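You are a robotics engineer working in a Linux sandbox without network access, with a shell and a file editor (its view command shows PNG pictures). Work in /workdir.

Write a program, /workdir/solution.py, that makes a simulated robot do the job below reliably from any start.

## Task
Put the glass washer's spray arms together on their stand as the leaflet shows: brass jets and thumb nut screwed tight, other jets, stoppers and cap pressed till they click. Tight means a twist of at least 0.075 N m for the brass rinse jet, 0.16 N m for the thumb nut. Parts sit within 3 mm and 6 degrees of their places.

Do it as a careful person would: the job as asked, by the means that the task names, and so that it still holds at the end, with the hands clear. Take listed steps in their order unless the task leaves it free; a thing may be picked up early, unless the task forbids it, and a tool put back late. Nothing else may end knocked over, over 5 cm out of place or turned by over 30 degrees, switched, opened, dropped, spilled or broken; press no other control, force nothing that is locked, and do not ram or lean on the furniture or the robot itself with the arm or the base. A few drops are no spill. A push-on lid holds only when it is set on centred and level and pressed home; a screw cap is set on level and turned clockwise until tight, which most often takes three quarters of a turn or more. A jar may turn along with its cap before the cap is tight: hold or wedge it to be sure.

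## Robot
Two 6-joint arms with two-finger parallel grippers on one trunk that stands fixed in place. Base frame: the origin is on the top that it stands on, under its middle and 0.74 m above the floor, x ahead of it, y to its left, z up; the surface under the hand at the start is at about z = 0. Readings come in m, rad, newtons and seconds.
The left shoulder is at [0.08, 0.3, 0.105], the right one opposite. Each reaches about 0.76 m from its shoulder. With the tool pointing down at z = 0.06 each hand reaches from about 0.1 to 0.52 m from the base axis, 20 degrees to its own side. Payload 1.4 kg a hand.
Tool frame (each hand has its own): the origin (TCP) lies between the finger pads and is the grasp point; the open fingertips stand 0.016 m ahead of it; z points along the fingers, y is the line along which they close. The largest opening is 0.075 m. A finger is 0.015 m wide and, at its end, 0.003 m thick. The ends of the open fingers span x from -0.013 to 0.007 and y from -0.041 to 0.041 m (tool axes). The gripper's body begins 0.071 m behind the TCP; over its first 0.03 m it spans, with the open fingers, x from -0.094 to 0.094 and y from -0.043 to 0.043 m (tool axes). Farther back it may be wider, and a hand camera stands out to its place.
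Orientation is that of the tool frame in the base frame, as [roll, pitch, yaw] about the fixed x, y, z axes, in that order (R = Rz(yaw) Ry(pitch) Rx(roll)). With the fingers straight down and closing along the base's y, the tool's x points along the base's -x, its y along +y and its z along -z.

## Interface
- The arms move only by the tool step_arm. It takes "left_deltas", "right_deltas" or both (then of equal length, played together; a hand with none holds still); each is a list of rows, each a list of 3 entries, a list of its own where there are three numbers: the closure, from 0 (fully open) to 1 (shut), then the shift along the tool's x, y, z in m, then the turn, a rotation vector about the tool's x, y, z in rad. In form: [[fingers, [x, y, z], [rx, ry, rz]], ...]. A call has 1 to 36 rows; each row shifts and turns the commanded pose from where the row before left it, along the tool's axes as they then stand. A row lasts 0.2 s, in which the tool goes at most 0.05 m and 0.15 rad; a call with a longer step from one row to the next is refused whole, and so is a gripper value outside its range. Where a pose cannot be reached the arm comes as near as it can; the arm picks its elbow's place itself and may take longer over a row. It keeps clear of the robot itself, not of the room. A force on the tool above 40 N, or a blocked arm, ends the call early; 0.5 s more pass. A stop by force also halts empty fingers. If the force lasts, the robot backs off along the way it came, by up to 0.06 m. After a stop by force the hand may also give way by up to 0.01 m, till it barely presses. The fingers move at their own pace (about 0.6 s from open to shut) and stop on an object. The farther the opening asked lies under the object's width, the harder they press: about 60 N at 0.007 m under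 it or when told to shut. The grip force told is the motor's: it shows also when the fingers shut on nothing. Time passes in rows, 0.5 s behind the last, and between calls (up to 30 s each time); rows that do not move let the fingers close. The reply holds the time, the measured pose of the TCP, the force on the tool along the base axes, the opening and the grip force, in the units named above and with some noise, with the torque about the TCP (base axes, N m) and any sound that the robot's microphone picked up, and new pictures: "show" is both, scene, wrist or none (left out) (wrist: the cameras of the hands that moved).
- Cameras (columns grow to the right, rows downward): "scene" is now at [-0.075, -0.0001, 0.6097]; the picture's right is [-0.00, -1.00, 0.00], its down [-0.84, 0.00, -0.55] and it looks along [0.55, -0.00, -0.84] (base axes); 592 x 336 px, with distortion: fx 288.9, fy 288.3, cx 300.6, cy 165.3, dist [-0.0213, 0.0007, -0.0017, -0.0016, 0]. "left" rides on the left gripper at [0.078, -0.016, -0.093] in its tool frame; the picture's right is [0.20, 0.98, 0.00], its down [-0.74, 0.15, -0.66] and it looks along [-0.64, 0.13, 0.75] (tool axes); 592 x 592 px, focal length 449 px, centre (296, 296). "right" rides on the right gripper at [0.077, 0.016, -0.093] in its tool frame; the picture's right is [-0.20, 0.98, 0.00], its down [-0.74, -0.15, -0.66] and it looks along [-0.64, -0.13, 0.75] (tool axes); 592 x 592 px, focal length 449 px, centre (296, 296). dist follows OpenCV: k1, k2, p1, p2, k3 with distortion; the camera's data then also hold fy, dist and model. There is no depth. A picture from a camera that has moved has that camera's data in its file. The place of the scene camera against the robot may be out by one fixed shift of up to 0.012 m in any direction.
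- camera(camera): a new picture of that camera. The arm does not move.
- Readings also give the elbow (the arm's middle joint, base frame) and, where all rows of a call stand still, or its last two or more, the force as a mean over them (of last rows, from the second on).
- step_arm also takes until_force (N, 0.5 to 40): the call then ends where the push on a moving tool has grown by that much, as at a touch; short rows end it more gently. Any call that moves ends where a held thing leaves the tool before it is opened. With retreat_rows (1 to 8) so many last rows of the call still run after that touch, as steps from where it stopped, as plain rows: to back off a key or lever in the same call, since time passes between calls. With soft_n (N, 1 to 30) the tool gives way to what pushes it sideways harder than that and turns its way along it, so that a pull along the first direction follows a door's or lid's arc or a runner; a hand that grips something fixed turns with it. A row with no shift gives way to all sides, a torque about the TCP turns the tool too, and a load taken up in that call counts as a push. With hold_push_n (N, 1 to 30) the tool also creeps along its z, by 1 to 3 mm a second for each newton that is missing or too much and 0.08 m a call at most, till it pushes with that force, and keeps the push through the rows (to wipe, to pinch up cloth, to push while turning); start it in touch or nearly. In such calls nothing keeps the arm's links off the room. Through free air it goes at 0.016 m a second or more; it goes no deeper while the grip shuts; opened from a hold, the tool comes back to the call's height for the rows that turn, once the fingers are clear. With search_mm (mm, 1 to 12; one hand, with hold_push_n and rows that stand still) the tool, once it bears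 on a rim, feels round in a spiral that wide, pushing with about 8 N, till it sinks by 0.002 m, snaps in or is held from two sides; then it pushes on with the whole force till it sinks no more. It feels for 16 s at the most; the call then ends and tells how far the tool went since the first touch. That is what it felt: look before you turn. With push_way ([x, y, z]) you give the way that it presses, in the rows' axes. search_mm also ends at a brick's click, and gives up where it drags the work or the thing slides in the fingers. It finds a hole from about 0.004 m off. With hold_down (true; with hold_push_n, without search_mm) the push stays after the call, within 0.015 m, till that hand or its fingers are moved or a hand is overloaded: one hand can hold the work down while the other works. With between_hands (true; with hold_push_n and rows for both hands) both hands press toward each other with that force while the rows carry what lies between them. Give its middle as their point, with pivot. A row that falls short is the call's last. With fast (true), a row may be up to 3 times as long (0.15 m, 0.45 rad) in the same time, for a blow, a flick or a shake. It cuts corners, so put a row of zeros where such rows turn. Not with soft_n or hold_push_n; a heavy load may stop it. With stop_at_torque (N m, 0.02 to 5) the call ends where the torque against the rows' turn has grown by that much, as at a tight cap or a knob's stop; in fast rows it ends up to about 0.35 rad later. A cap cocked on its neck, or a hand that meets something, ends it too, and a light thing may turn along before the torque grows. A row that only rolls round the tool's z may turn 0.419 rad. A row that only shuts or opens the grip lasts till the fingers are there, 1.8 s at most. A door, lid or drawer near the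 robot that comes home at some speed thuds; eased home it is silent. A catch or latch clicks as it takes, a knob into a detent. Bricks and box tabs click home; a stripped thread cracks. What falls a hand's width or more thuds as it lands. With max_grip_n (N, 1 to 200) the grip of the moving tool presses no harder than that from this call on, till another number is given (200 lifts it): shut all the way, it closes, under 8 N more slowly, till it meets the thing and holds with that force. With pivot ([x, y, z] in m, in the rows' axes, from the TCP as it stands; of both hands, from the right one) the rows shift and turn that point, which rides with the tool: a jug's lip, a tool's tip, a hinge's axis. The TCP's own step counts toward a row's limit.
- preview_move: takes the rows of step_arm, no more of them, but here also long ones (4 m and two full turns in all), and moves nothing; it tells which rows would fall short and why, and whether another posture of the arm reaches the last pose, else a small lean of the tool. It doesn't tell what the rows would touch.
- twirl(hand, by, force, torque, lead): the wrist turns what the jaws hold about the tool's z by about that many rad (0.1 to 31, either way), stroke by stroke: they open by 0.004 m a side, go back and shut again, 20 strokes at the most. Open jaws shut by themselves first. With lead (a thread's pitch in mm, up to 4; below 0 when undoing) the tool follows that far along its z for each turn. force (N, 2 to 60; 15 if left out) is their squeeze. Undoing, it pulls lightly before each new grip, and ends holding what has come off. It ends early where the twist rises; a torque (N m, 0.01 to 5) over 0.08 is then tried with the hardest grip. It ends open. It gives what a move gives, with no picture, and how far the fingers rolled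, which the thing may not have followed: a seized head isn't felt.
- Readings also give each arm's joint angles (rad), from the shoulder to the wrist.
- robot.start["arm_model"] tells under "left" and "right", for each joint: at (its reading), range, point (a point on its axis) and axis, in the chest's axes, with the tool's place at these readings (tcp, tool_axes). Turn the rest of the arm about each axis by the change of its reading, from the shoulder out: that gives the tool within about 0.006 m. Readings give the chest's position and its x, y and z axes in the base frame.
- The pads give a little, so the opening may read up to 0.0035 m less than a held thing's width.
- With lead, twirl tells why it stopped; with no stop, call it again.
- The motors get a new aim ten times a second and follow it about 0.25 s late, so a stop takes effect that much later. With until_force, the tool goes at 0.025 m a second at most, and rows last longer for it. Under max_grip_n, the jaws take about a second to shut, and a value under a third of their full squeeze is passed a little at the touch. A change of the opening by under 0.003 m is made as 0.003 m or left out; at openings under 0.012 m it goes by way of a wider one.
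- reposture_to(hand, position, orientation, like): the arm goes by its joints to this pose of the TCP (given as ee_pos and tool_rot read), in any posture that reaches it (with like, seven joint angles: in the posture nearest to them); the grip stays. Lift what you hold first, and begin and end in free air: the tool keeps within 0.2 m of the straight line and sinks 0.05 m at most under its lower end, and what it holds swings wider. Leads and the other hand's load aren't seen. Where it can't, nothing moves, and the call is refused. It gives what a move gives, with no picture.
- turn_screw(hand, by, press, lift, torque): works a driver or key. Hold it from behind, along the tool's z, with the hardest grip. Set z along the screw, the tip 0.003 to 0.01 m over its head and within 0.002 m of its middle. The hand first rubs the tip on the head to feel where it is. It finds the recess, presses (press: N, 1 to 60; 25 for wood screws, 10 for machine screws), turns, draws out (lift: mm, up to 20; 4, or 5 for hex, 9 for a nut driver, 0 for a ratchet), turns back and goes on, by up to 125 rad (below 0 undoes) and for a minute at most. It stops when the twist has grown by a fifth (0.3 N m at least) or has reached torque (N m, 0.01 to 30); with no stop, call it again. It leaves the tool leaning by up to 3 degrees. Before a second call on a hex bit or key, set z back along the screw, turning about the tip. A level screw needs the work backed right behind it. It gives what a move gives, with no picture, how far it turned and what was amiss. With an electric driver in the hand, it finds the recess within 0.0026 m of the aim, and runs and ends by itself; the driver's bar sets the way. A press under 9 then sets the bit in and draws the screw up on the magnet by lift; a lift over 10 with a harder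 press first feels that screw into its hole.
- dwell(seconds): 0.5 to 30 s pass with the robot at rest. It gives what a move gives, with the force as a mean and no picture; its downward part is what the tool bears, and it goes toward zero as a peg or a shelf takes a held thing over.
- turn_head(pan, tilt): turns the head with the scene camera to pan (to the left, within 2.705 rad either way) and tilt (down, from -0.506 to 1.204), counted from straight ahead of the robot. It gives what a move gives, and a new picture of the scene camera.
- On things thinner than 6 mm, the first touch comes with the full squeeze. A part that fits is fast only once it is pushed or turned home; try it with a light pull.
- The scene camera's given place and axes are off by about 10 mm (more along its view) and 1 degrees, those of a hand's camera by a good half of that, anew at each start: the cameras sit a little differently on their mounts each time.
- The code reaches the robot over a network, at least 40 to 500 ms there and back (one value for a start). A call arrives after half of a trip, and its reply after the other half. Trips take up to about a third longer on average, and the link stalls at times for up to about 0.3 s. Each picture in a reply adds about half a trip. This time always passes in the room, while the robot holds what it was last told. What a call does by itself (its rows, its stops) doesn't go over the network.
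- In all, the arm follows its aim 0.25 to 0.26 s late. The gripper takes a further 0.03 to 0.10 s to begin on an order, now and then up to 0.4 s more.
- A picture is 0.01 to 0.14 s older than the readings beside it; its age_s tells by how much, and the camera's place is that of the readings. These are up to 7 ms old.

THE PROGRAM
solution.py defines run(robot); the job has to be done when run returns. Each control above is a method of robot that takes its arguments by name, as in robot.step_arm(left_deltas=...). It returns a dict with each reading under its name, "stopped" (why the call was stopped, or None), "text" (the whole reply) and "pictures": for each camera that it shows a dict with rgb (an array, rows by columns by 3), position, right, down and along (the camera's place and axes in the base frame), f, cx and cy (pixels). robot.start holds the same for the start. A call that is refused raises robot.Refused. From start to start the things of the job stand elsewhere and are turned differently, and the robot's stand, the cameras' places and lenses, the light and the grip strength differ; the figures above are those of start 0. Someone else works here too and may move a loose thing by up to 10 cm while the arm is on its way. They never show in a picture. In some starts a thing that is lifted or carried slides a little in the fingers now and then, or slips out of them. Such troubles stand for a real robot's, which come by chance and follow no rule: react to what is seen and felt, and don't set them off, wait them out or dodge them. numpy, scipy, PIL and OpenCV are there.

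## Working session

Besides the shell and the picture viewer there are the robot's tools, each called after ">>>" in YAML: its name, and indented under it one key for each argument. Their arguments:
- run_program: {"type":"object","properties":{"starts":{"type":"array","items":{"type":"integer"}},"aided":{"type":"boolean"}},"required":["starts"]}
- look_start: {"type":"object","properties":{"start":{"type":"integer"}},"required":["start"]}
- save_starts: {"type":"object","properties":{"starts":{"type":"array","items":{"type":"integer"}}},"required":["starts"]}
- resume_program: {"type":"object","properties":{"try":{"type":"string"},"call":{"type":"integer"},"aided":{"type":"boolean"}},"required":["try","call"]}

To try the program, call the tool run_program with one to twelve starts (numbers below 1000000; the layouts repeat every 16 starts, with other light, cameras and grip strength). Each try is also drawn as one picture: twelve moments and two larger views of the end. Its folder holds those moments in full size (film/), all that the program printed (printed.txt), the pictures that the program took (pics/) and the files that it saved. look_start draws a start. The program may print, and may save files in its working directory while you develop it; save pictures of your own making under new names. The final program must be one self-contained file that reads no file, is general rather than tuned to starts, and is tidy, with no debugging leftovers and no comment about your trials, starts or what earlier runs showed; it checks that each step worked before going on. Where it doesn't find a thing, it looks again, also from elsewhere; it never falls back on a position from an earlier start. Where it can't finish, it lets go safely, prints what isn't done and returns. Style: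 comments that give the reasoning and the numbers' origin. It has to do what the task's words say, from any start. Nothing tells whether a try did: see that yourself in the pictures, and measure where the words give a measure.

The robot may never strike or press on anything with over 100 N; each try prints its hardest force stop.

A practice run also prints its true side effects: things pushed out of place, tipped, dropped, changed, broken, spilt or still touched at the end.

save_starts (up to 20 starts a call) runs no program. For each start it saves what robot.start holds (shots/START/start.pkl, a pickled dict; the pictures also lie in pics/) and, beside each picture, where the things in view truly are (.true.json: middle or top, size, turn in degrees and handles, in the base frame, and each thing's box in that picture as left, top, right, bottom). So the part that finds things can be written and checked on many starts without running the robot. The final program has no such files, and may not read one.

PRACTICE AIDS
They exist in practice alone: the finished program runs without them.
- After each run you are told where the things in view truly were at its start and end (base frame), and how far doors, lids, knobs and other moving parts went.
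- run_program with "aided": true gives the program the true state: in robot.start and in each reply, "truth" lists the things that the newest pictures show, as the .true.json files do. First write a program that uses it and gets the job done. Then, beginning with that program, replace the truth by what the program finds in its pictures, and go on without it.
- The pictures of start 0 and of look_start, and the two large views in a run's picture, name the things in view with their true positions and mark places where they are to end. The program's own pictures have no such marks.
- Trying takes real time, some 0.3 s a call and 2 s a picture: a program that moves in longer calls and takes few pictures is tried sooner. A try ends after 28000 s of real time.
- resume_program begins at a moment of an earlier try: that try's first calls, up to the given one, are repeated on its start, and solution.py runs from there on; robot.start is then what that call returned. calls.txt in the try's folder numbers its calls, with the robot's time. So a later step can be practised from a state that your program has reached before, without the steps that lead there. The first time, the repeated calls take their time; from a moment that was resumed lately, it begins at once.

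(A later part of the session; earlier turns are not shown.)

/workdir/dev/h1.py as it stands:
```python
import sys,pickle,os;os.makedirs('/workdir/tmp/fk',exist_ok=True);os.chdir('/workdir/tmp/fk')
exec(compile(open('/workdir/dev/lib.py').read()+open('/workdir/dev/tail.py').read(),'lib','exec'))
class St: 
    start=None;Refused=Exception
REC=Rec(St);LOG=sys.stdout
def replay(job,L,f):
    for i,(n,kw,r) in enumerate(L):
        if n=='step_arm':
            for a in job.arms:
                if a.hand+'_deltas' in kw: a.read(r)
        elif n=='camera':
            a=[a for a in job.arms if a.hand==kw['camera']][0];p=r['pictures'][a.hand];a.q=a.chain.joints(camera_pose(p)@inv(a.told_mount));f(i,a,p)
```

```bash
cd /workdir; cat src/50_arm.py; cat src/75_plan.py
```

```text
# ---------------------------------------------------------------- moving an arm

# A moving joint trails its command by a fixed angle (rad; the shoulder by more, the more it bears) and by a time (s).
FRICTION = np.array([5.5, 0, 12, 10.5, 10, 10]) * 1e-3
LAG = np.array([0, .08, .08, .22, .22, .2])
STIFFNESS = np.array([80, 80, 80, 10, 10, 10])  # N m for each rad that a joint is held back from its command
MOST_BIAS = np.array([8, 8, 20, 20, 8, 25]) * 1e-3  # by how much a joint may rest off its command, beyond friction
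ROW = .2


class Setback(Exception):
    """A step went wrong in a way that a new attempt may put right."""


class Arm:
    """One arm: its readings, the estimate of how far they are off, and moves that allow for friction.

    `error` holds a small displacement before each joint and before the tool (7 x 6), half of each joint's
    backlash (6), and what is left over near the present posture (6).
    """

    def __init__(self, robot, hand):
        self.robot, self.hand, self.chain = robot, hand, Chain(robot.start, hand)
        self.side = 1 if hand == 'left' else -1
        self.uncalibrate()
        self.play = np.zeros(6)  # -1 to 1: where each joint is in its backlash
        self.opening, self.held, self.q, self.heard = .075, None, None, ''
        self.read(robot.start)
        self.command, self.bias, self.adrift, self.looked_from = self.q, np.zeros(6), False, self.q
        view = View(robot.start['pictures'][hand])
        self.told_mount, self.mount = inv(self.chain.tool(self.q)) @ view.pose, self.find_mount(view)
        eye = self.mount[:3, 3] / MM + [4, 0, -12]
        self.lens = Block(list(itertools.product((-17, 17), repeat=3)) @ self.mount[:3, :3].T + eye)
        self.sight = Block([eye, *itertools.product((8, 18), (-8, 8), (-3, 0))])
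        self.rod = Block([end + corner for end in (eye, np.array([-18, 0, -115]))
                          for corner in itertools.product((-6, 6), repeat=3)])

    def uncalibrate(self):
        self.error = np.r_[np.zeros(42), 4e-3, np.zeros(11)]
        self.correct(0)

    def doubt(self):
        """2 mm and 0.6 degrees a link and 1.2 degrees a joint add up to the 2 to 6 degrees told for the tool."""
        links = [spread(2, .6) + np.outer(*[np.r_[0, 0, 0, axis]] * 2) * .02 ** 2 for axis in self.chain.axes]
        return block_diag(*links, spread(2, .6), np.eye(6) * 2e-3 ** 2, LOCAL_DOUBT)

    def correct(self, change):
        self.error = self.error + change
        places = frame(p=[*self.chain.points, self.chain.rest[:3, 3]])
        self.bends = nudge(places, self.error[:42].reshape(7, 6) + np.outer(np.arange(7) == 6, self.error[48:]))
        self.bends = self.bends @ inv(places)

    def rates(self):
        """How the camera moves with each entry of `error`."""
        per_bend, per_joint = self.chain.rates(self.q)
        return lever(self.camera[:3, 3] - self.pose[:3, 3]) @ np.hstack([*per_bend, -per_joint * self.play, per_bend[6]])

    def find_mount(self, view):
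        """The camera's true place on the hand, from where the edges of the open fingers show.

        It is told to about 3.5 mm across the view and 8 mm along it; the search goes four times as far.
        """
        wires = Body([Wire((np.array(line) + [0, self.width / 2 / MM, 0]) * [1, side, 1])
                      for line in (FINGER_SIDE, FINGER_BACK) for side in (1, -1)])
        told, axes = self.chain.tool(self.q), view.pose[:3, :3]
        share = lever(told[:3, 3] - view.eye) @ np.kron(np.eye(2), axes)
        doubt = share @ spread((3.5, 3.5, 8), .45) @ share.T
        shifts = np.mgrid[-15:15.1:1.25, -15:15.1:1.25, -30:31:3].reshape(3, -1).T * MM
        poses = frame(told[:3, :3], told[:3, 3] + shifts @ axes.T)
        merit = view.cover(*view.edges(wires, told, 12, ()), poses, 3)
        fits = [view.fit(wires, M, doubt, told, reaches=(8, 5, 3, 2, 2)) for M in poses[np.argsort(-merit)[:60:4]]]
        return inv(max(fits, key=lambda fit: fit.score).pose) @ view.pose

    def read(self, reply):
        told = frame(Rotation.from_euler('xyz', reply[self.hand + '_tool_rot']).as_matrix(), reply[self.hand + '_ee_pos'])
        q = self.chain.joints(told)
        if self.q is not None:
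            self.play = np.clip(self.play + (q - self.q) / 4e-3, -1, 1)
        self.q, self.reply, self.heard = q, reply, self.heard + str(reply.get('heard', ''))
        self.width, self.torque = reply[self.hand + '_width'], np.array(reply[self.hand + '_torque'])

    @property
    def angles(self):
        """The joints' angles beyond their backlash."""
        return self.q - self.error[42:48] * self.play

    @property
    def pose(self):
        return self.pose_at(self.angles)

    @property
    def camera(self):
        return self.pose @ self.mount

    def pose_at(self, angles):
        return self.chain.tool(angles, self.bends)

    def angles_for(self, M):
        """The joint angles at which the tool truly has this pose, or these poses."""
        q = self.chain.joints(M @ inv(self.pose) @ self.chain.tool(self.angles))
        for _ in range(3):
            q = np.where(np.isnan(q), self.angles, q)
            q = self.chain.joints(M @ inv(self.pose_at(q)) @ self.chain.tool(q))
        return q

    def grounded(self, poses):
        """These tool poses, raised or lowered till the held part touches the table."""
        return raised(poses, -apply(poses @ self.held.pose, self.held.kind.corners)[..., 2].min(-1))

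    def fingers(self):
        return [Thing(body, self.pose @ frame(p=side * self.width / 2 * EY)) for body, side in zip(FINGERS, (1, -1))]

    def row(self, step=np.eye(4)):
        return [float(np.clip(1 - self.opening / .075, 0, 1)), step[:3, 3].tolist(), turn_of(step[:3, :3]).tolist()]

    def rows_through(self, aims, fast=False):
        """Rows that take the joints' command through these angles, one each, or more where one would be too long."""
        aims = np.clip(aims, *(self.chain.range + [.004, -.004]).T)
        poses, rows = self.chain.tool(np.vstack([self.command, aims])), []
        for before, after in zip(poses, poses[1:]):
            way = offset(after, before)
            count = int(max(norm(way[:3]) / .049, norm(way[3:]) / .148) / (1 + 2 * fast)) + 1
            parts = nudge(before, np.outer(np.linspace(0, 1, count + 1), way))
            rows += map(self.row, inv(parts[:-1]) @ parts[1:])
        self.command = aims[-1]
        return rows

    def play_rows(self, rows, **options):
        """Returns why the rows ended early, if they did."""
        for first in range(0, len(rows), 36):
            reply = self.robot.step_arm(**{self.hand + '_deltas': rows[first:first + 36]}, **options)
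            self.read(reply)
            trouble = reply['stopped'] or next((key for key in reply if 'out of reach' in key), None)
            if trouble:
                self.resync()
                self.adrift = True  # in touch with something that is only rough, so it is done again in free air
                return trouble

    def resync(self):
        """No reading tells where a stop left the command, but a move to the present pose sets it to that."""
        position, orientation, like = (self.reply[self.hand + key] for key in ('_ee_pos', '_tool_rot', '_joint angles'))
        self.command = self.q
        with contextlib.suppress(self.robot.Refused):
            self.read(self.robot.reposture_to(hand=self.hand, position=position, orientation=orientation, like=like))

    def friction(self, q):
        """The shoulder's share is 0.052 rad for each metre that the wrist stands out."""
        wrist = apply(self.chain.tool(q) @ inv(self.chain.rest), self.chain.wrist[None])[..., 0, :]
        return FRICTION + np.multiply.outer(norm((wrist - self.chain.points[1])[..., :2], axis=-1), [0, .052, 0, 0, 0, 0])

    def timed(self, path, pace, fast):
        """The joint angles row by row along a list of them: `pace` metres a row, and less at both ends."""
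        path = np.vstack([self.angles, path])
        poses = self.chain.tool(path)
        moves = norm(offset(poses[1:], poses[:-1]).reshape(-1, 2, 3), axis=2)
        turn = np.minimum(.12, 5 * pace) * (1 + fast)
        rows = np.r_[0, np.cumsum(np.maximum(moves[:, 0] / pace, moves[:, 1] / turn) + 1e-6)]
        count = int(rows[-1] + min(2, 3 * rows[-1])) + 1
        speed = np.minimum(np.minimum(np.arange(count), np.arange(count)[::-1]) + .5, 2)
        times = np.r_[0, np.cumsum(speed)] / speed.sum() * rows[-1]
        return np.array([np.interp(times, rows, joint) for joint in path.T]).T

    def follow(self, path, pace=.015, free=True, push=0, twist=0, fast=False):
        """Goes through a list of joint angles. Each joint's command leads by as much as the joint trails.

        In free air the command then goes back to the joint, which would otherwise slip on at the next jolt.
        A held part is pushed down with `push` all the way, and tried with `twist` at the end.
        """
        if np.isnan(path).any():
            return 'a pose is out of reach'
        q = self.timed(path, pace, fast)
        steps = np.pad(np.diff(q, axis=0) * (np.ptp(q, axis=0) > 1e-3), ((1, 1), (0, 0)))
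        aims, way = [], np.zeros(6)
        bias = self.bias + (self.load(push - self.held.kind.weight) if self.held else 0)
        for here, friction, before, after in zip(q, self.friction(q), steps, steps[1:]):
            way = np.where(np.abs(after) > 1e-4, np.sign(after), way)
            aim = here + bias + (friction + self.error[42:48]) * way + LAG * (before + after) / (2 * ROW)
            aims.append(np.where(way, aim, self.command))
        aims += [aims[-1] + (self.load(0, twist, q[-1]) if twist else 0)] * 2 + [aims[-1] - friction * way] * free
        trouble = self.play_rows(self.rows_through(aims, fast), fast=fast)
        if free and not trouble:
            miss = q[-1] - self.angles
            if np.abs(miss).max() > .04 or self.adrift and np.ptp(q, axis=0).max() > .3:
                self.resync()
                self.adrift = False
            elif np.abs(miss[:3]).max() < .018:  # more than that isn't friction or sag: something is in the way
                self.bias = np.clip(self.bias + .2 * np.clip(miss, -.01, .01) * np.abs(way), -MOST_BIAS, MOST_BIAS)
        return trouble

    def load(self, force, twist=0, q=None):
        """By how much the command must pass the joints for the held part to push down, and clockwise, so hard."""
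        q = self.q if q is None else q
        rates = lever(self.pose_at(q)[:3, :3] @ self.held.pose[:3, 3]) @ self.chain.rates(q)[1]
        return -(force * rates[2] + twist * rates[5]) / STIFFNESS

    def way(self, start, *goals):
        """Joint angles along the straight lines from one pose to the next."""
        poses = []
        for before, goal in zip([start, *goals], goals):
            way = offset(goal, before)
            poses.append(nudge(before, np.outer(np.linspace(0, 1, int(norm(way[:3]) / .008) + 2)[1:], way)))
        path = self.angles_for(np.vstack(poses))
        if self.chain.slack(path).min() < .012:
            raise Setback('a pose is out of reach')
        return path

    def go(self, path, pace=.015, **options):
        trouble = self.follow(path, pace, **options)
        if trouble:
            raise Setback(trouble)

    def move(self, *goals, **options):
        self.go(self.way(self.pose, *goals), **options)

    def shifted(self, point, shift, joints):
        """The joint angles at which a point of the tool is shifted so, if only these joints move."""
        rates = (lever(self.pose[:3, :3] @ point) @ self.chain.rates(self.q)[1])[:3, joints]
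        angles = self.angles
        angles[joints] += np.linalg.lstsq(rates, shift, rcond=None)[0]
        return angles

    def settle(self, place, point, across, up, tries=4):
        """Brings a point of the tool to a place, within these tolerances.

        A joint stops up to 0.005 rad from its aim whenever it moves. So few of them move: the wrist, which has
        the shortest lever, and the shoulder for the height.
        """
        for left in range(tries, -1, -1):
            miss = place - apply(self.pose, point)
            if not left or norm(miss[:2]) < across and abs(miss[2]) < up:
                return
            joints = [1, 3, 4] if norm(miss[:2]) < 4 * MM else [0, 1, 2]
            change = self.shifted(point, miss, joints) - self.angles
            change[np.abs(change) * .25 < .45 * np.where(np.arange(6) == 1, up, across)] = 0
            self.go([self.angles + change])

    def grip(self, opening, force=200):
        """Opens or shuts the fingers, after taking off any push that the arm would then give in to."""
        strained = np.abs(self.command - self.bias - self.q).max() > .015
        rows = self.rows_through([self.q + self.bias] * 2) if strained else []
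        self.opening, self.held = opening, None if opening else self.held
        self.play_rows(rows + [self.row()], max_grip_n=force)

    def let_go(self, room):
        self.grip(min(self.width + room, .075))

    def picture(self):
        """A new picture. The joints may have crept since the last reading; its camera's place tells how far."""
        picture = self.robot.camera(camera=self.hand)['pictures'][self.hand]
        self.q = self.chain.joints(camera_pose(picture) @ inv(self.told_mount))
        return picture

    def gaps(self, q, opening, points, floor, load=None):
        """For each posture, how far the hand and its load keep from these points and from the floor, and how far
        the points keep from the camera's line of sight to the pads.

        The pieces far from the finger tips are less well placed, so they count as a little larger. The robot keeps
        clear of itself by the poses that it reads, not by the true ones.
        """
        pieces = [(shape, frame(p=side * opening / 2 * EY), margin) for finger, side in zip(FINGERS, (1, -1))
                  for shape, margin in zip(finger.shapes, (0, 1.5 * MM, 4 * MM))]
        pieces += [(shape, np.eye(4), 4 * MM) for shape in (RAIL.shapes[0], MOTOR, WRIST, self.lens, self.rod)]
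        if load:
            pieces.append((load.kind.hull, load.pose, 0))
        poses, told = self.pose_at(q), self.chain.tool(q)
        robot = ROBOT.dots[cKDTree(told[:, :3, 3]).query(ROBOT.dots)[0] < .16]
        local = np.hstack([apply(inv(poses), points), apply(inv(told), robot)]).astype(np.float32).transpose(2, 0, 1).copy()

        def distance(shape, M):
            corners, planes = apply(M, shape.corners), shape.planes @ inv(M)
            near, least = np.ones(local.shape[1:], bool), np.full(len(poses), 30 * MM)
            for axis, low, high in zip(local, corners.min(0) - 25 * MM, corners.max(0) + 25 * MM):
                near &= (axis > low) & (axis < high)
            np.minimum.at(least, near.nonzero()[0], (planes[:, :3] @ local[:, near] + planes[:, 3:]).max(0))
            return least

        gap, height = np.min([distance(shape, M) - margin for shape, M, margin in pieces], 0), 1
        for shape, M, margin in pieces:
            placed = apply(poses @ M, shape.corners)
            height = np.minimum(height, (placed[..., 2] - floor(placed, .01 * (margin > 0) + .003)).min(1) - margin)
        return gap, height, distance(self.sight, np.eye(4))




# ---------------------------------------------------------------- choosing how to hold a part

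SCREW_GRIP = 10.5 * MM  # a height of the pads over the seat that suits the part all the way down its thread
REGRASP = 3  # what setting a part down and taking it anew costs, in the units of strain()
AWKWARD = 7  # in the same units: rather than take a part at such a cost, the hand first pushes it elsewhere
FORK = .52  # a round part that is pushed stays between finger tips that are this share of its width apart


class Seat:
    """A place for a kind of part, in the axes of the thing that takes it, and how it is put there.

    The part must find its way in `depth` above the seat, and is clear of its host from `clear` on. All in mm.
    """

    def __init__(self, kind, how, host, at, depth, clear, R=np.eye(3)):
        self.kind, self.how, self.host, self.depth, self.clear = kind, how, host, depth * MM, clear * MM
        self.place = frame(R, np.array(at) * MM)

    @property
    def pose(self):
        return self.host.pose @ self.place


class Planner:
    """Weighs all holds on a part by how well they suit both where it lies and where it is to go."""

    def __init__(self, world):
        self.world, self.failures = world, []

    def strain(self, arm, poses, opening, rises, points, own=None, brush=2 * MM):
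        """What it costs to have the tool at each of these heights above each pose; infinite where it can't be.

        Joints near their stops, a leaning tool, little room round the hand, a blocked view and having gone wrong
        before all add to it. The hand may brush that deep into what is in its way.
        """
        shape, poses = poses.shape[:-2], poses.reshape(-1, 4, 4)
        cost = np.full((len(rises), len(poses)), np.inf)
        alive = np.flatnonzero((poses[:, 2, 2] < -.45) & (np.abs(poses[:, 2, 1]) < .6))
        for row, rise in zip(cost, rises):
            if len(alive):
                q = arm.angles_for(raised(poses[alive], rise))
                slack = arm.chain.slack(q)
                alive, q, slack = (values[slack > .04] for values in (alive, q, slack))
            if len(alive):
                gap, height, sight = arm.gaps(q, opening, points, self.world.floor)
                blind = np.clip(1 - sight / (4 * MM), 0, 1) * (rise >= rises[1])
                if own is not None:  # the part itself is meant to be no farther than ROOM / 2 from the pads
                    gap = np.minimum(gap, 1.5 * arm.gaps(q, opening, own, self.world.floor)[0])
                    blind += 2.5 * blind ** 2  # and it can't be taken unseen
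                row[alive] = (np.maximum(0, 1 - slack / .25) ** 2 * 2 + (1 + poses[alive, 2, 2]) * 2
                              + np.maximum(0, 1 - gap / (7 * MM)) ** 2 * 4 + np.maximum(0, 1 - height / (3.5 * MM)) ** 2 * 2
                              + blind)
                row[alive[(gap < -brush) | (height < .3 * MM)]] = np.inf
                alive = alive[np.isfinite(row[alive])]
        for other, pose in self.failures:
            cost += 1.5 * (other is arm) * (norm(offset(poses, pose).reshape(-1, 2, 3), axis=2) < [.02, .5]).all(1)
        return np.maximum.accumulate(cost).reshape((len(rises),) + shape)

    def taking(self, arm, thing, *same):
        """The cost of each hold on a part where it lies."""
        kind = thing.kind
        points = self.world.obstacles(thing.middle, [thing, *same])
        own = apply(thing.pose, kind.few_dots)
        cost = self.strain(arm, thing.pose @ holds(kind)[2], kind.width + ROOM, (.035, .012, 0), points, own)[-1]
        if kind.height < .02 and thing.pose[2, 2] > .5:  # the finger tips may pass over a low part
            cost = cost + (holds(kind)[1][:, None] - kind.grips[0]) / (8 * MM)
        return cost + (kind is BRASS_JET) * np.abs(np.sin(3 * SPINS))

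    def putting(self, arm, seat, poses):
        """The cost of each of these tool poses for a part on its seat, and how far above it the hand must let go."""
        rises = np.r_[seat.clear + HOVER, np.linspace(max(0, seat.depth - 9 * MM), 0, int(seat.depth / .012) + 1)]
        points = self.world.obstacles(seat.pose[:3, 3])
        cost = self.strain(arm, poses, seat.kind.width + .7 * ROOM, rises, points)[1:]
        cost = cost + ((rises[1:] / (30 * MM)) ** 2).reshape((-1,) + (1,) * (cost.ndim - 1))
        cost, rise = cost.min(0), rises[1:][cost.argmin(0)]
        if seat.how == 'screw':  # a first turn before letting go starts the thread
            cost = cost + np.isinf(np.roll(cost, cost.shape[-1] // 4, -1))
        return cost, rise

    def stroking(self, arm, seat, poses, points):
        """The cost of having the tool at each of these poses about a part on its thread, and of coming down to it."""
        opening = seat.kind.width + ROOM
        return [self.strain(arm, poses, opening, rises, points)[-1] for rises in ((2 * MM, 0), (.022, .01, 0))]

    def strokes(self, thing, seat):
        """The best arm, first tool pose and sweep for turning a part: one to three flats of a hexagon a stroke."""
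        leans, options = np.arange(-20, 41, 5)[:, None] * DEG, []
        R = attitude(SPINS, leans)
        poses = frame(level(thing.pose)[:3, :3], seat.pose[:3, 3] + SCREW_GRIP * UP) @ frame(R, -R @ PAD)
        points = self.world.obstacles(thing.middle, [thing])
        for arm in self.world.arms:
            there, coming = self.stroking(arm, seat, poses, points)
            ahead = np.maximum.accumulate([np.roll(there, k, -1) for k in range(13)])
            for flats in 1, 2, 3:
                cost = ahead[4 * flats] + coming / 2 + (leans / (8 * DEG)) ** 2 + 6 / flats + (arm.side > 0)
                cost = cost + 99 * (thing.kind is BRASS_JET) * np.abs(np.sin(3 * SPINS))
                options.append((cost.min(), arm, poses.reshape(-1, 4, 4)[cost.argmin()], flats * np.pi / 3))
        cost, *best = min(options, key=lambda option: option[0])
        if not cost < 60:
            raise Setback(f'no hand can turn the {thing.kind.name}')
        return best

    def finishing(self, arm, seat):
        """The cost of putting a part on its seat from each hold. A round part may be turned on the way."""
        leans, _, poses = holds(seat.kind)
        cost = self.putting(arm, seat, seat.pose @ poses)[0]
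        cost = cost + (leans[:, None] / DEG / {'slip': 60, 'rest': np.inf, 'press': 22, 'screw': 22}[seat.how]) ** 2
        if seat.kind.long:
            return np.minimum(cost, np.roll(cost, len(SPINS) // 2, 1))
        return np.broadcast_to(cost.min(1, keepdims=True), cost.shape)

    def rests(self, kind):
        """The seats on a bare spot of the table that both arms reach well: upright, then lying in several directions."""
        spots = np.mgrid[.16:.3:.01, -.2:.12:.01, :1].reshape(3, -1).T
        room = cKDTree(self.world.obstacles(spots, detail=0)[:, :2]).query(spots[:, :2])[0]
        room[self.world.floor(spots, .03) > 0] = 0
        spot = spots[np.argmax(np.minimum(room, .09) - .1 * norm(spots - [.22, 0, 0], axis=1))]
        lying = [rot(yaw * UP) @ rot(np.pi / 2 * EY) for yaw in SPINS[::3]] * (not kind.long and not kind.two_way)
        return [Seat(kind, 'rest', Thing(None, frame(p=spot)), (0, 0, -(kind.corners @ R[2]).min() / MM), 0, 0, R)
                for R in [np.eye(3)] + lying]

    @staticmethod
    def tips(rest):
        """The angles by which a part may be let go askew on a rest and will fall into place, and what each costs.

        A stopper on its narrow stem topples at 19 degrees, all else at over 30.
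        """
        most = 0 if rest.kind.long else 1 if rest.kind is STOPPER and rest.pose[2, 2] > .5 else 2
        steps = np.arange(-most, most + 1)
        return steps * (LEANS[1] - LEANS[0]), 1.5 * (steps / max(most, 1)) ** 2

    def setting_down(self, arm, rest):
        """The cost of setting the held part down on a rest, the tool's pose for that, and the part's afterwards."""
        (tips, extra), places = self.tips(rest), rest.pose @ frame(rot(np.outer(SPINS, UP)))
        R = rot(np.outer(tips, EY))[:, None]
        poses = arm.grounded(places @ inv(arm.held.pose) @ frame(R, PAD - R @ PAD))
        cost = self.putting(arm, rest, poses)[0] + extra[:, None]
        tip, spin = np.unravel_index(cost.argmin(), cost.shape)
        return cost.min(), poses[tip, spin], places[spin]

    def choose(self, things, seat):
        """The best part to take and what that costs; the arm, what each hold costs it later, and where the part
        goes next: to its seat, or to a rest on the way there.

        The table lets the hand lean 50 degrees one way and 30 the other. So a part that stands on its head is first
        laid on its side, and one that lies may first be stood up.
        """
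        arms = self.world.arms
        goals, after = [seat], [np.array([self.finishing(arm, seat) for arm in arms])]
        for thing in things:
            if thing.kind.two_way and abs(thing.pose[2, 2]) < .5:  # either end may become its top
                thing.pose = min(thing.pose, thing.flipped, key=lambda pose: np.min(
                    after[0] + [self.taking(arm, Thing(thing.kind, pose), thing) for arm in arms]))
        take = np.array([[self.taking(arm, thing) for arm in arms] for thing in things])
        unsure = np.array([2 * (thing.score < .42) for thing in things]).reshape(-1, 1, 1, 1, 1)
        for rest in self.rests(seat.kind):
            if (take[:, None] + np.array(after)).min() < take.min() + after[0].min() + REGRASP * min(len(goals), 2):
                break
            there = np.array([self.finishing(arm, rest) for arm in arms])
            askew = np.min([np.roll(there, round(tip / (LEANS[1] - LEANS[0])) * len(seat.kind.grips), 1) + extra
                            for tip, extra in zip(*self.tips(rest))], 0)
            goals.append(rest)
            after.append(askew + REGRASP + (there + np.min(after[:2], 0)).min())
        total = take[:, None] + np.array(after) + unsure
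        if not np.isfinite(total.min()):
            return max(things, key=lambda thing: thing.score), np.inf, None, None, None
        which, goal, arm, *hold = np.unravel_index(total.argmin(), total.shape)
        return things[which], take[(which, arm, *hold)], arms[arm], after[goal][arm], goals[goal]

    def shoving(self, thing):
        """The best arm, first tool pose and shift for pushing a part to where there is more room, if there is one."""
        world, start, own = self.world, thing.middle, apply(thing.pose, thing.kind.few_dots)
        radius, points = norm((thing.dots - start)[:, :2], axis=1).max(), world.obstacles(start, [thing])
        lengths, fork = np.arange(0, .14, .01), FORK * thing.kind.width
        paths = start + lengths[:, None] * heading(SPINS)[:, None]
        about = np.vstack([points, ROBOT.dots])
        room = cKDTree(about[about[:, 2] < .06, :2]).query(paths[..., :2])[0]
        floor = world.floor(paths, .7 * radius)
        # A part can be pushed off a board, but not onto one.
        clear = (room > min(room[0, 0], radius + 5 * MM) - 2 * MM) & (np.diff(floor, prepend=floor[0, 0]) <= 0)
        worth = np.minimum(room, .06) - 2 * (world.floor(paths, .03) - world.floor(paths, -.01)) - .08 * lengths
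        worth = np.where(np.cumprod(clear, 1) * (lengths > .02), worth - worth[0, 0], -1)
        # The flat side of the fingers leads, or else their slanting back, leant till it is steep.
        back, lean, roll, height = np.array([(back, lean + 35 * back, *rest) for back in (0, 1) for lean, *rest in
                                             itertools.product((-15, 0, 15), range(-36, 37, 9), (3.5, 11))]).T
        options = [(np.inf, None)]
        for k, arm in itertools.product(np.flatnonzero(worth.max(1) > 0), world.arms):
            R = attitude(SPINS[k] + np.pi * (1 - back), lean * DEG) @ rot(np.outer(roll * DEG, EX))
            tips = (start - heading(SPINS[k]) * (radius + 7 * MM)) * [1, 1, 0] + np.outer(
                world.floor(start, -.5 * radius) + height * MM + fork / 2 * np.abs(np.sin(roll * DEG)), UP)
            poses = frame(R, tips - R @ (PAD + 5 * MM * UP))
            extra = back + height / 7 + (roll / 40) ** 2 + ((lean - 35 * back) / 20) ** 2
            cost = self.strain(arm, poses, fork, (.035, .012, 0), points, own, 4 * MM)[-1]
            for shift, gain in zip(paths[k, 1:worth[k].argmax() + 1] - start, worth[k, 1:]):
                poses, extra, cost = (values[np.isfinite(cost)] for values in (poses, extra, cost))
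                if len(cost):
                    moved = nudge(poses, np.r_[shift, 0, 0, 0])
                    cost = np.maximum(cost, self.strain(arm, moved, fork, (0, 0), points, None, 4 * MM)[0])
                    options += [((cost + extra).min() - 150 * gain, (arm, poses[(cost + extra).argmin()], shift))] * bool(gain > 0)
        return min(options, key=lambda option: option[0])[1]
```

```bash
cd /workdir; cat dev/k37.py; cat dev/k36.py; cat dev/lg.sh; cat build.sh
```

```text
exec(open('/workdir/dev/h1.py').read())
import glob
class B(Body):
    def __init__(s,shapes):
        s.shapes, s.corners = shapes, np.vstack([shape.corners for shape in shapes]);s.middles = np.array([shape.corners.mean(0) for shape in shapes])
        s.radii = np.array([norm(shape.corners - m, axis=1).max() for shape, m in zip(shapes, s.middles)]);s.middle=np.zeros(3)
V=[]
for run in sorted(glob.glob('/workdir/runs/034_start*'))+['/workdir/runs/032_start3','/workdir/runs/032_start8']:
  S,L=pickle.load(open(run+'/log.pkl','rb'))
  for f in sorted(glob.glob(run+'/ck_*_orange_jet.pkl'),key=lambda f:int(f.split('ck_')[1].split('_')[0])):
    n=int(f.split('ck_')[1].split('_')[0]);job=load(f);a=job.busy;w=job.world;v=View(L[n-1][2]['pictures'][a.hand]);v.pose=a.camera
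    v.free[v.silhouette(a.fingers()+[Thing(RAIL,a.pose)],4)]=0;wa=[t for t in w.built if t.kind is WASH_ARM][0];j=w.built[-1];M=wa.pose
    if (inv(M)@j.pose)[0,3]<0: M=M@frame(rot(np.pi*UP))
    print(run[-10:],n,((inv(M)@j.pose)[:3,3]*1000).round(1),((inv(w.stand.pose)@M)[:3,3]*1000).round(1))
    V.append((v,[w.stand],M))
def make(p):
    plan=[(40,p['w'])]+[(p['L']-p['ro']*(1-np.sin(a)),p['w']-p['ro']*(1-np.cos(a))) for a in np.arange(4)*30*DEG]
    b=p['bev'];levels=(b,p['lo']),(0,p['lo']+b),(0,p['top']-b),(b,p['top'])
    sh=[Block([((x-i),s*(y-i),l) for x,y in plan for s in (1,-1) for i,l in levels],plain=True),Wire(p['hr']*heading(np.arange(19)*20*DEG)+[p['hx'],0,p['top']])]
    sh+=[Lathe([(0,0),(p['jr'],0),(p['jr'],p['js']),(1.9,16.8),(0,16.8)],(x,0,18.2)) for x in (52,78,104)]
    return B(sh)
P=dict(w=15,L=145.2,ro=7,bev=1.2,lo=1,top=17.8,hr=6.7,hx=130,jr=9,js=13.6);names=list(P);P0=dict(P)
def even(v,body,M,F,px):
    pts,ways=body.outline(apply(inv(M),v.eye),.35*MM);pl=apply(M,pts);ok=v.shows(pl)&(pts[:,0]>.042)
    for o in F: ok[ok]=~o.hides(pl[ok],v.eye)
    pl,uv,n=v.draw(pts[ok],ways[ok],M)
    if px: k=np.unique((uv/px).round(),axis=0,return_index=True)[1];return pl[k],uv[k],n[k]
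    return pl,uv,n
poses=[x[2] for x in V]
for it,reach in enumerate((6,5,4,3,3,2)):
    body=make(P);bodies=[make({**P,n:P[n]+.15}) for n in names];A=[];b=[]
    for k,((v,F,M0),M) in enumerate(zip(V,poses)):
        pl,uv,n=even(v,body,M,F,4);miss,w=v.seek(uv,n,reach);w=np.sqrt(w/(1+(miss/(reach/2))**2)**2)
        J=np.zeros((len(uv),len(names)+6*len(V)));J[:,len(names)+6*k:][:,:6]=v.rates(pl,n,M)
        for j,bd in enumerate(bodies):
            _,u2,n2=even(v,bd,M,F,0);dd,i=cKDTree(u2).query(uv,4);i=i[np.arange(len(uv)),np.abs((n2[i]*n[:,None]).sum(2)).argmax(1)];J[:,j]=np.clip(((u2[i]-uv)*n).sum(1),-2,2)/.15
        A.append(J*w[:,None]);b.append(miss*w);r=np.zeros((6,J.shape[1]));g=np.array([700]*3+[150]*3);r[:,len(names)+6*k:][:,:6]=np.diag(g);A.append(r);b.append(g*offset(M0,M))
    r=np.eye(len(names),J.shape[1])*1;A.append(r);b.append(np.array([P0[n]-P[n] for n in names]))
    x=np.linalg.lstsq(np.vstack(A),np.concatenate(b),rcond=None)[0]
    for j,n in enumerate(names): P[n]=float(P[n]+x[j])
    poses=[nudge(M,x[len(names)+6*k:][:6]) for k,M in enumerate(poses)]
    print({n:round(P[n],2) for n in names},flush=True)
body=make(P);ims=[]
for (v,F,M0),M in zip(V,poses):
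    pl,uv,n=even(v,body,M,F,5);im=cv2.resize(v.rgb[:,:,::-1],None,fx=2,fy=2,interpolation=cv2.INTER_CUBIC)
    for p in uv: cv2.circle(im,tuple((((p+.5)*2-.5)*8).astype(int)),7,(0,255,255),-1,cv2.LINE_AA,3)
    c=np.clip(v.project(apply(M,np.array([.122,0,.015])))*2,200,984).astype(int);ims.append(im[c[1]-200:c[1]+200,c[0]-200:c[0]+200][::-1,::-1]);print((apply(inv(M0)@M,np.array([.13,0,.018]))*1000).round(1),end=' ')
cv2.imwrite('/workdir/tmp/a.png',np.vstack([np.hstack(ims[i:i+4]) for i in (0,4,8)]))
exec(open('/workdir/dev/h1.py').read())
import glob,re
for run in sorted(glob.glob('/workdir/runs/03[24]_start*'))+['/workdir/runs/027_start0']:
    S,L=pickle.load(open(run+'/log.pkl','rb'));kind=None;lines=open(run+'/log.txt').read().split('\n');seq=[];oth=[]
    for j,l in enumerate(lines):
        m=re.search(r'plan ([a-z ]+)\(',l)
        if m: kind=m.group(1)
        if 'HELD' in l: held=re.search(r' p\[([^\]]*)\]',l).group(1).split()
        if ' down [' in l: down=l.split('down ')[1]
        m=re.search(r'^\[(\d+) .*pressed (\d+) (\S+) ?(\S*)',l)
        if m and (m.group(4) or m.group(2)=='36'):
            n=int(m.group(1));k=[x for x in L[n-2:n] if x[0]=='step_arm'][-1];h='right' if 'right_deltas' in k[1] else 'left';r=k[2]
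            R=Rotation.from_euler('xyz',r[h+'_tool_rot']).as_matrix()
            if kind=='stopper': print(run[-12:],n,h[0],(np.array(r[h+'_ee_pos'])*1000).round(),'x',R[:,0].round(1),held,m.group(2),m.group(4) or 'NO',down,np.array(r[h+'_joint angles'])[[1,3,4]])
            else: oth.append(kind[0]+m.group(2)+('' if m.group(4) else 'NO'))
    print('     ',' '.join(oth))
#!/bin/sh
# lg.sh run start [from [to]] : compact log
awk -v a=${3:-0} -v b=${4:-99999} '{n=substr($1,2)+0} n>=a && n<=b' /workdir/runs/$1_start$2/log.txt | sed -E 's/ (STAND|JET_B|ARM_B|rinse|wash ):[0-9.]+\/[0-9.]+//g; s/ +/ /g; s/ c[0-9]+\]/]/' | cut -c1-${W:-150}
#!/bin/sh
# ./build.sh: lib.py only; ./build.sh dev: solution.py = sections + dev/tail.py + dev/exp.py; ./build.sh final: sections only
cd /workdir; cat src/*.py > dev/lib.py
[ "$1" = final ] && cp dev/lib.py solution.py
[ "$1" = dev ] && cat dev/lib.py dev/tail.py dev/exp.py > solution.py
python3 -m py_compile dev/lib.py solution.py
```

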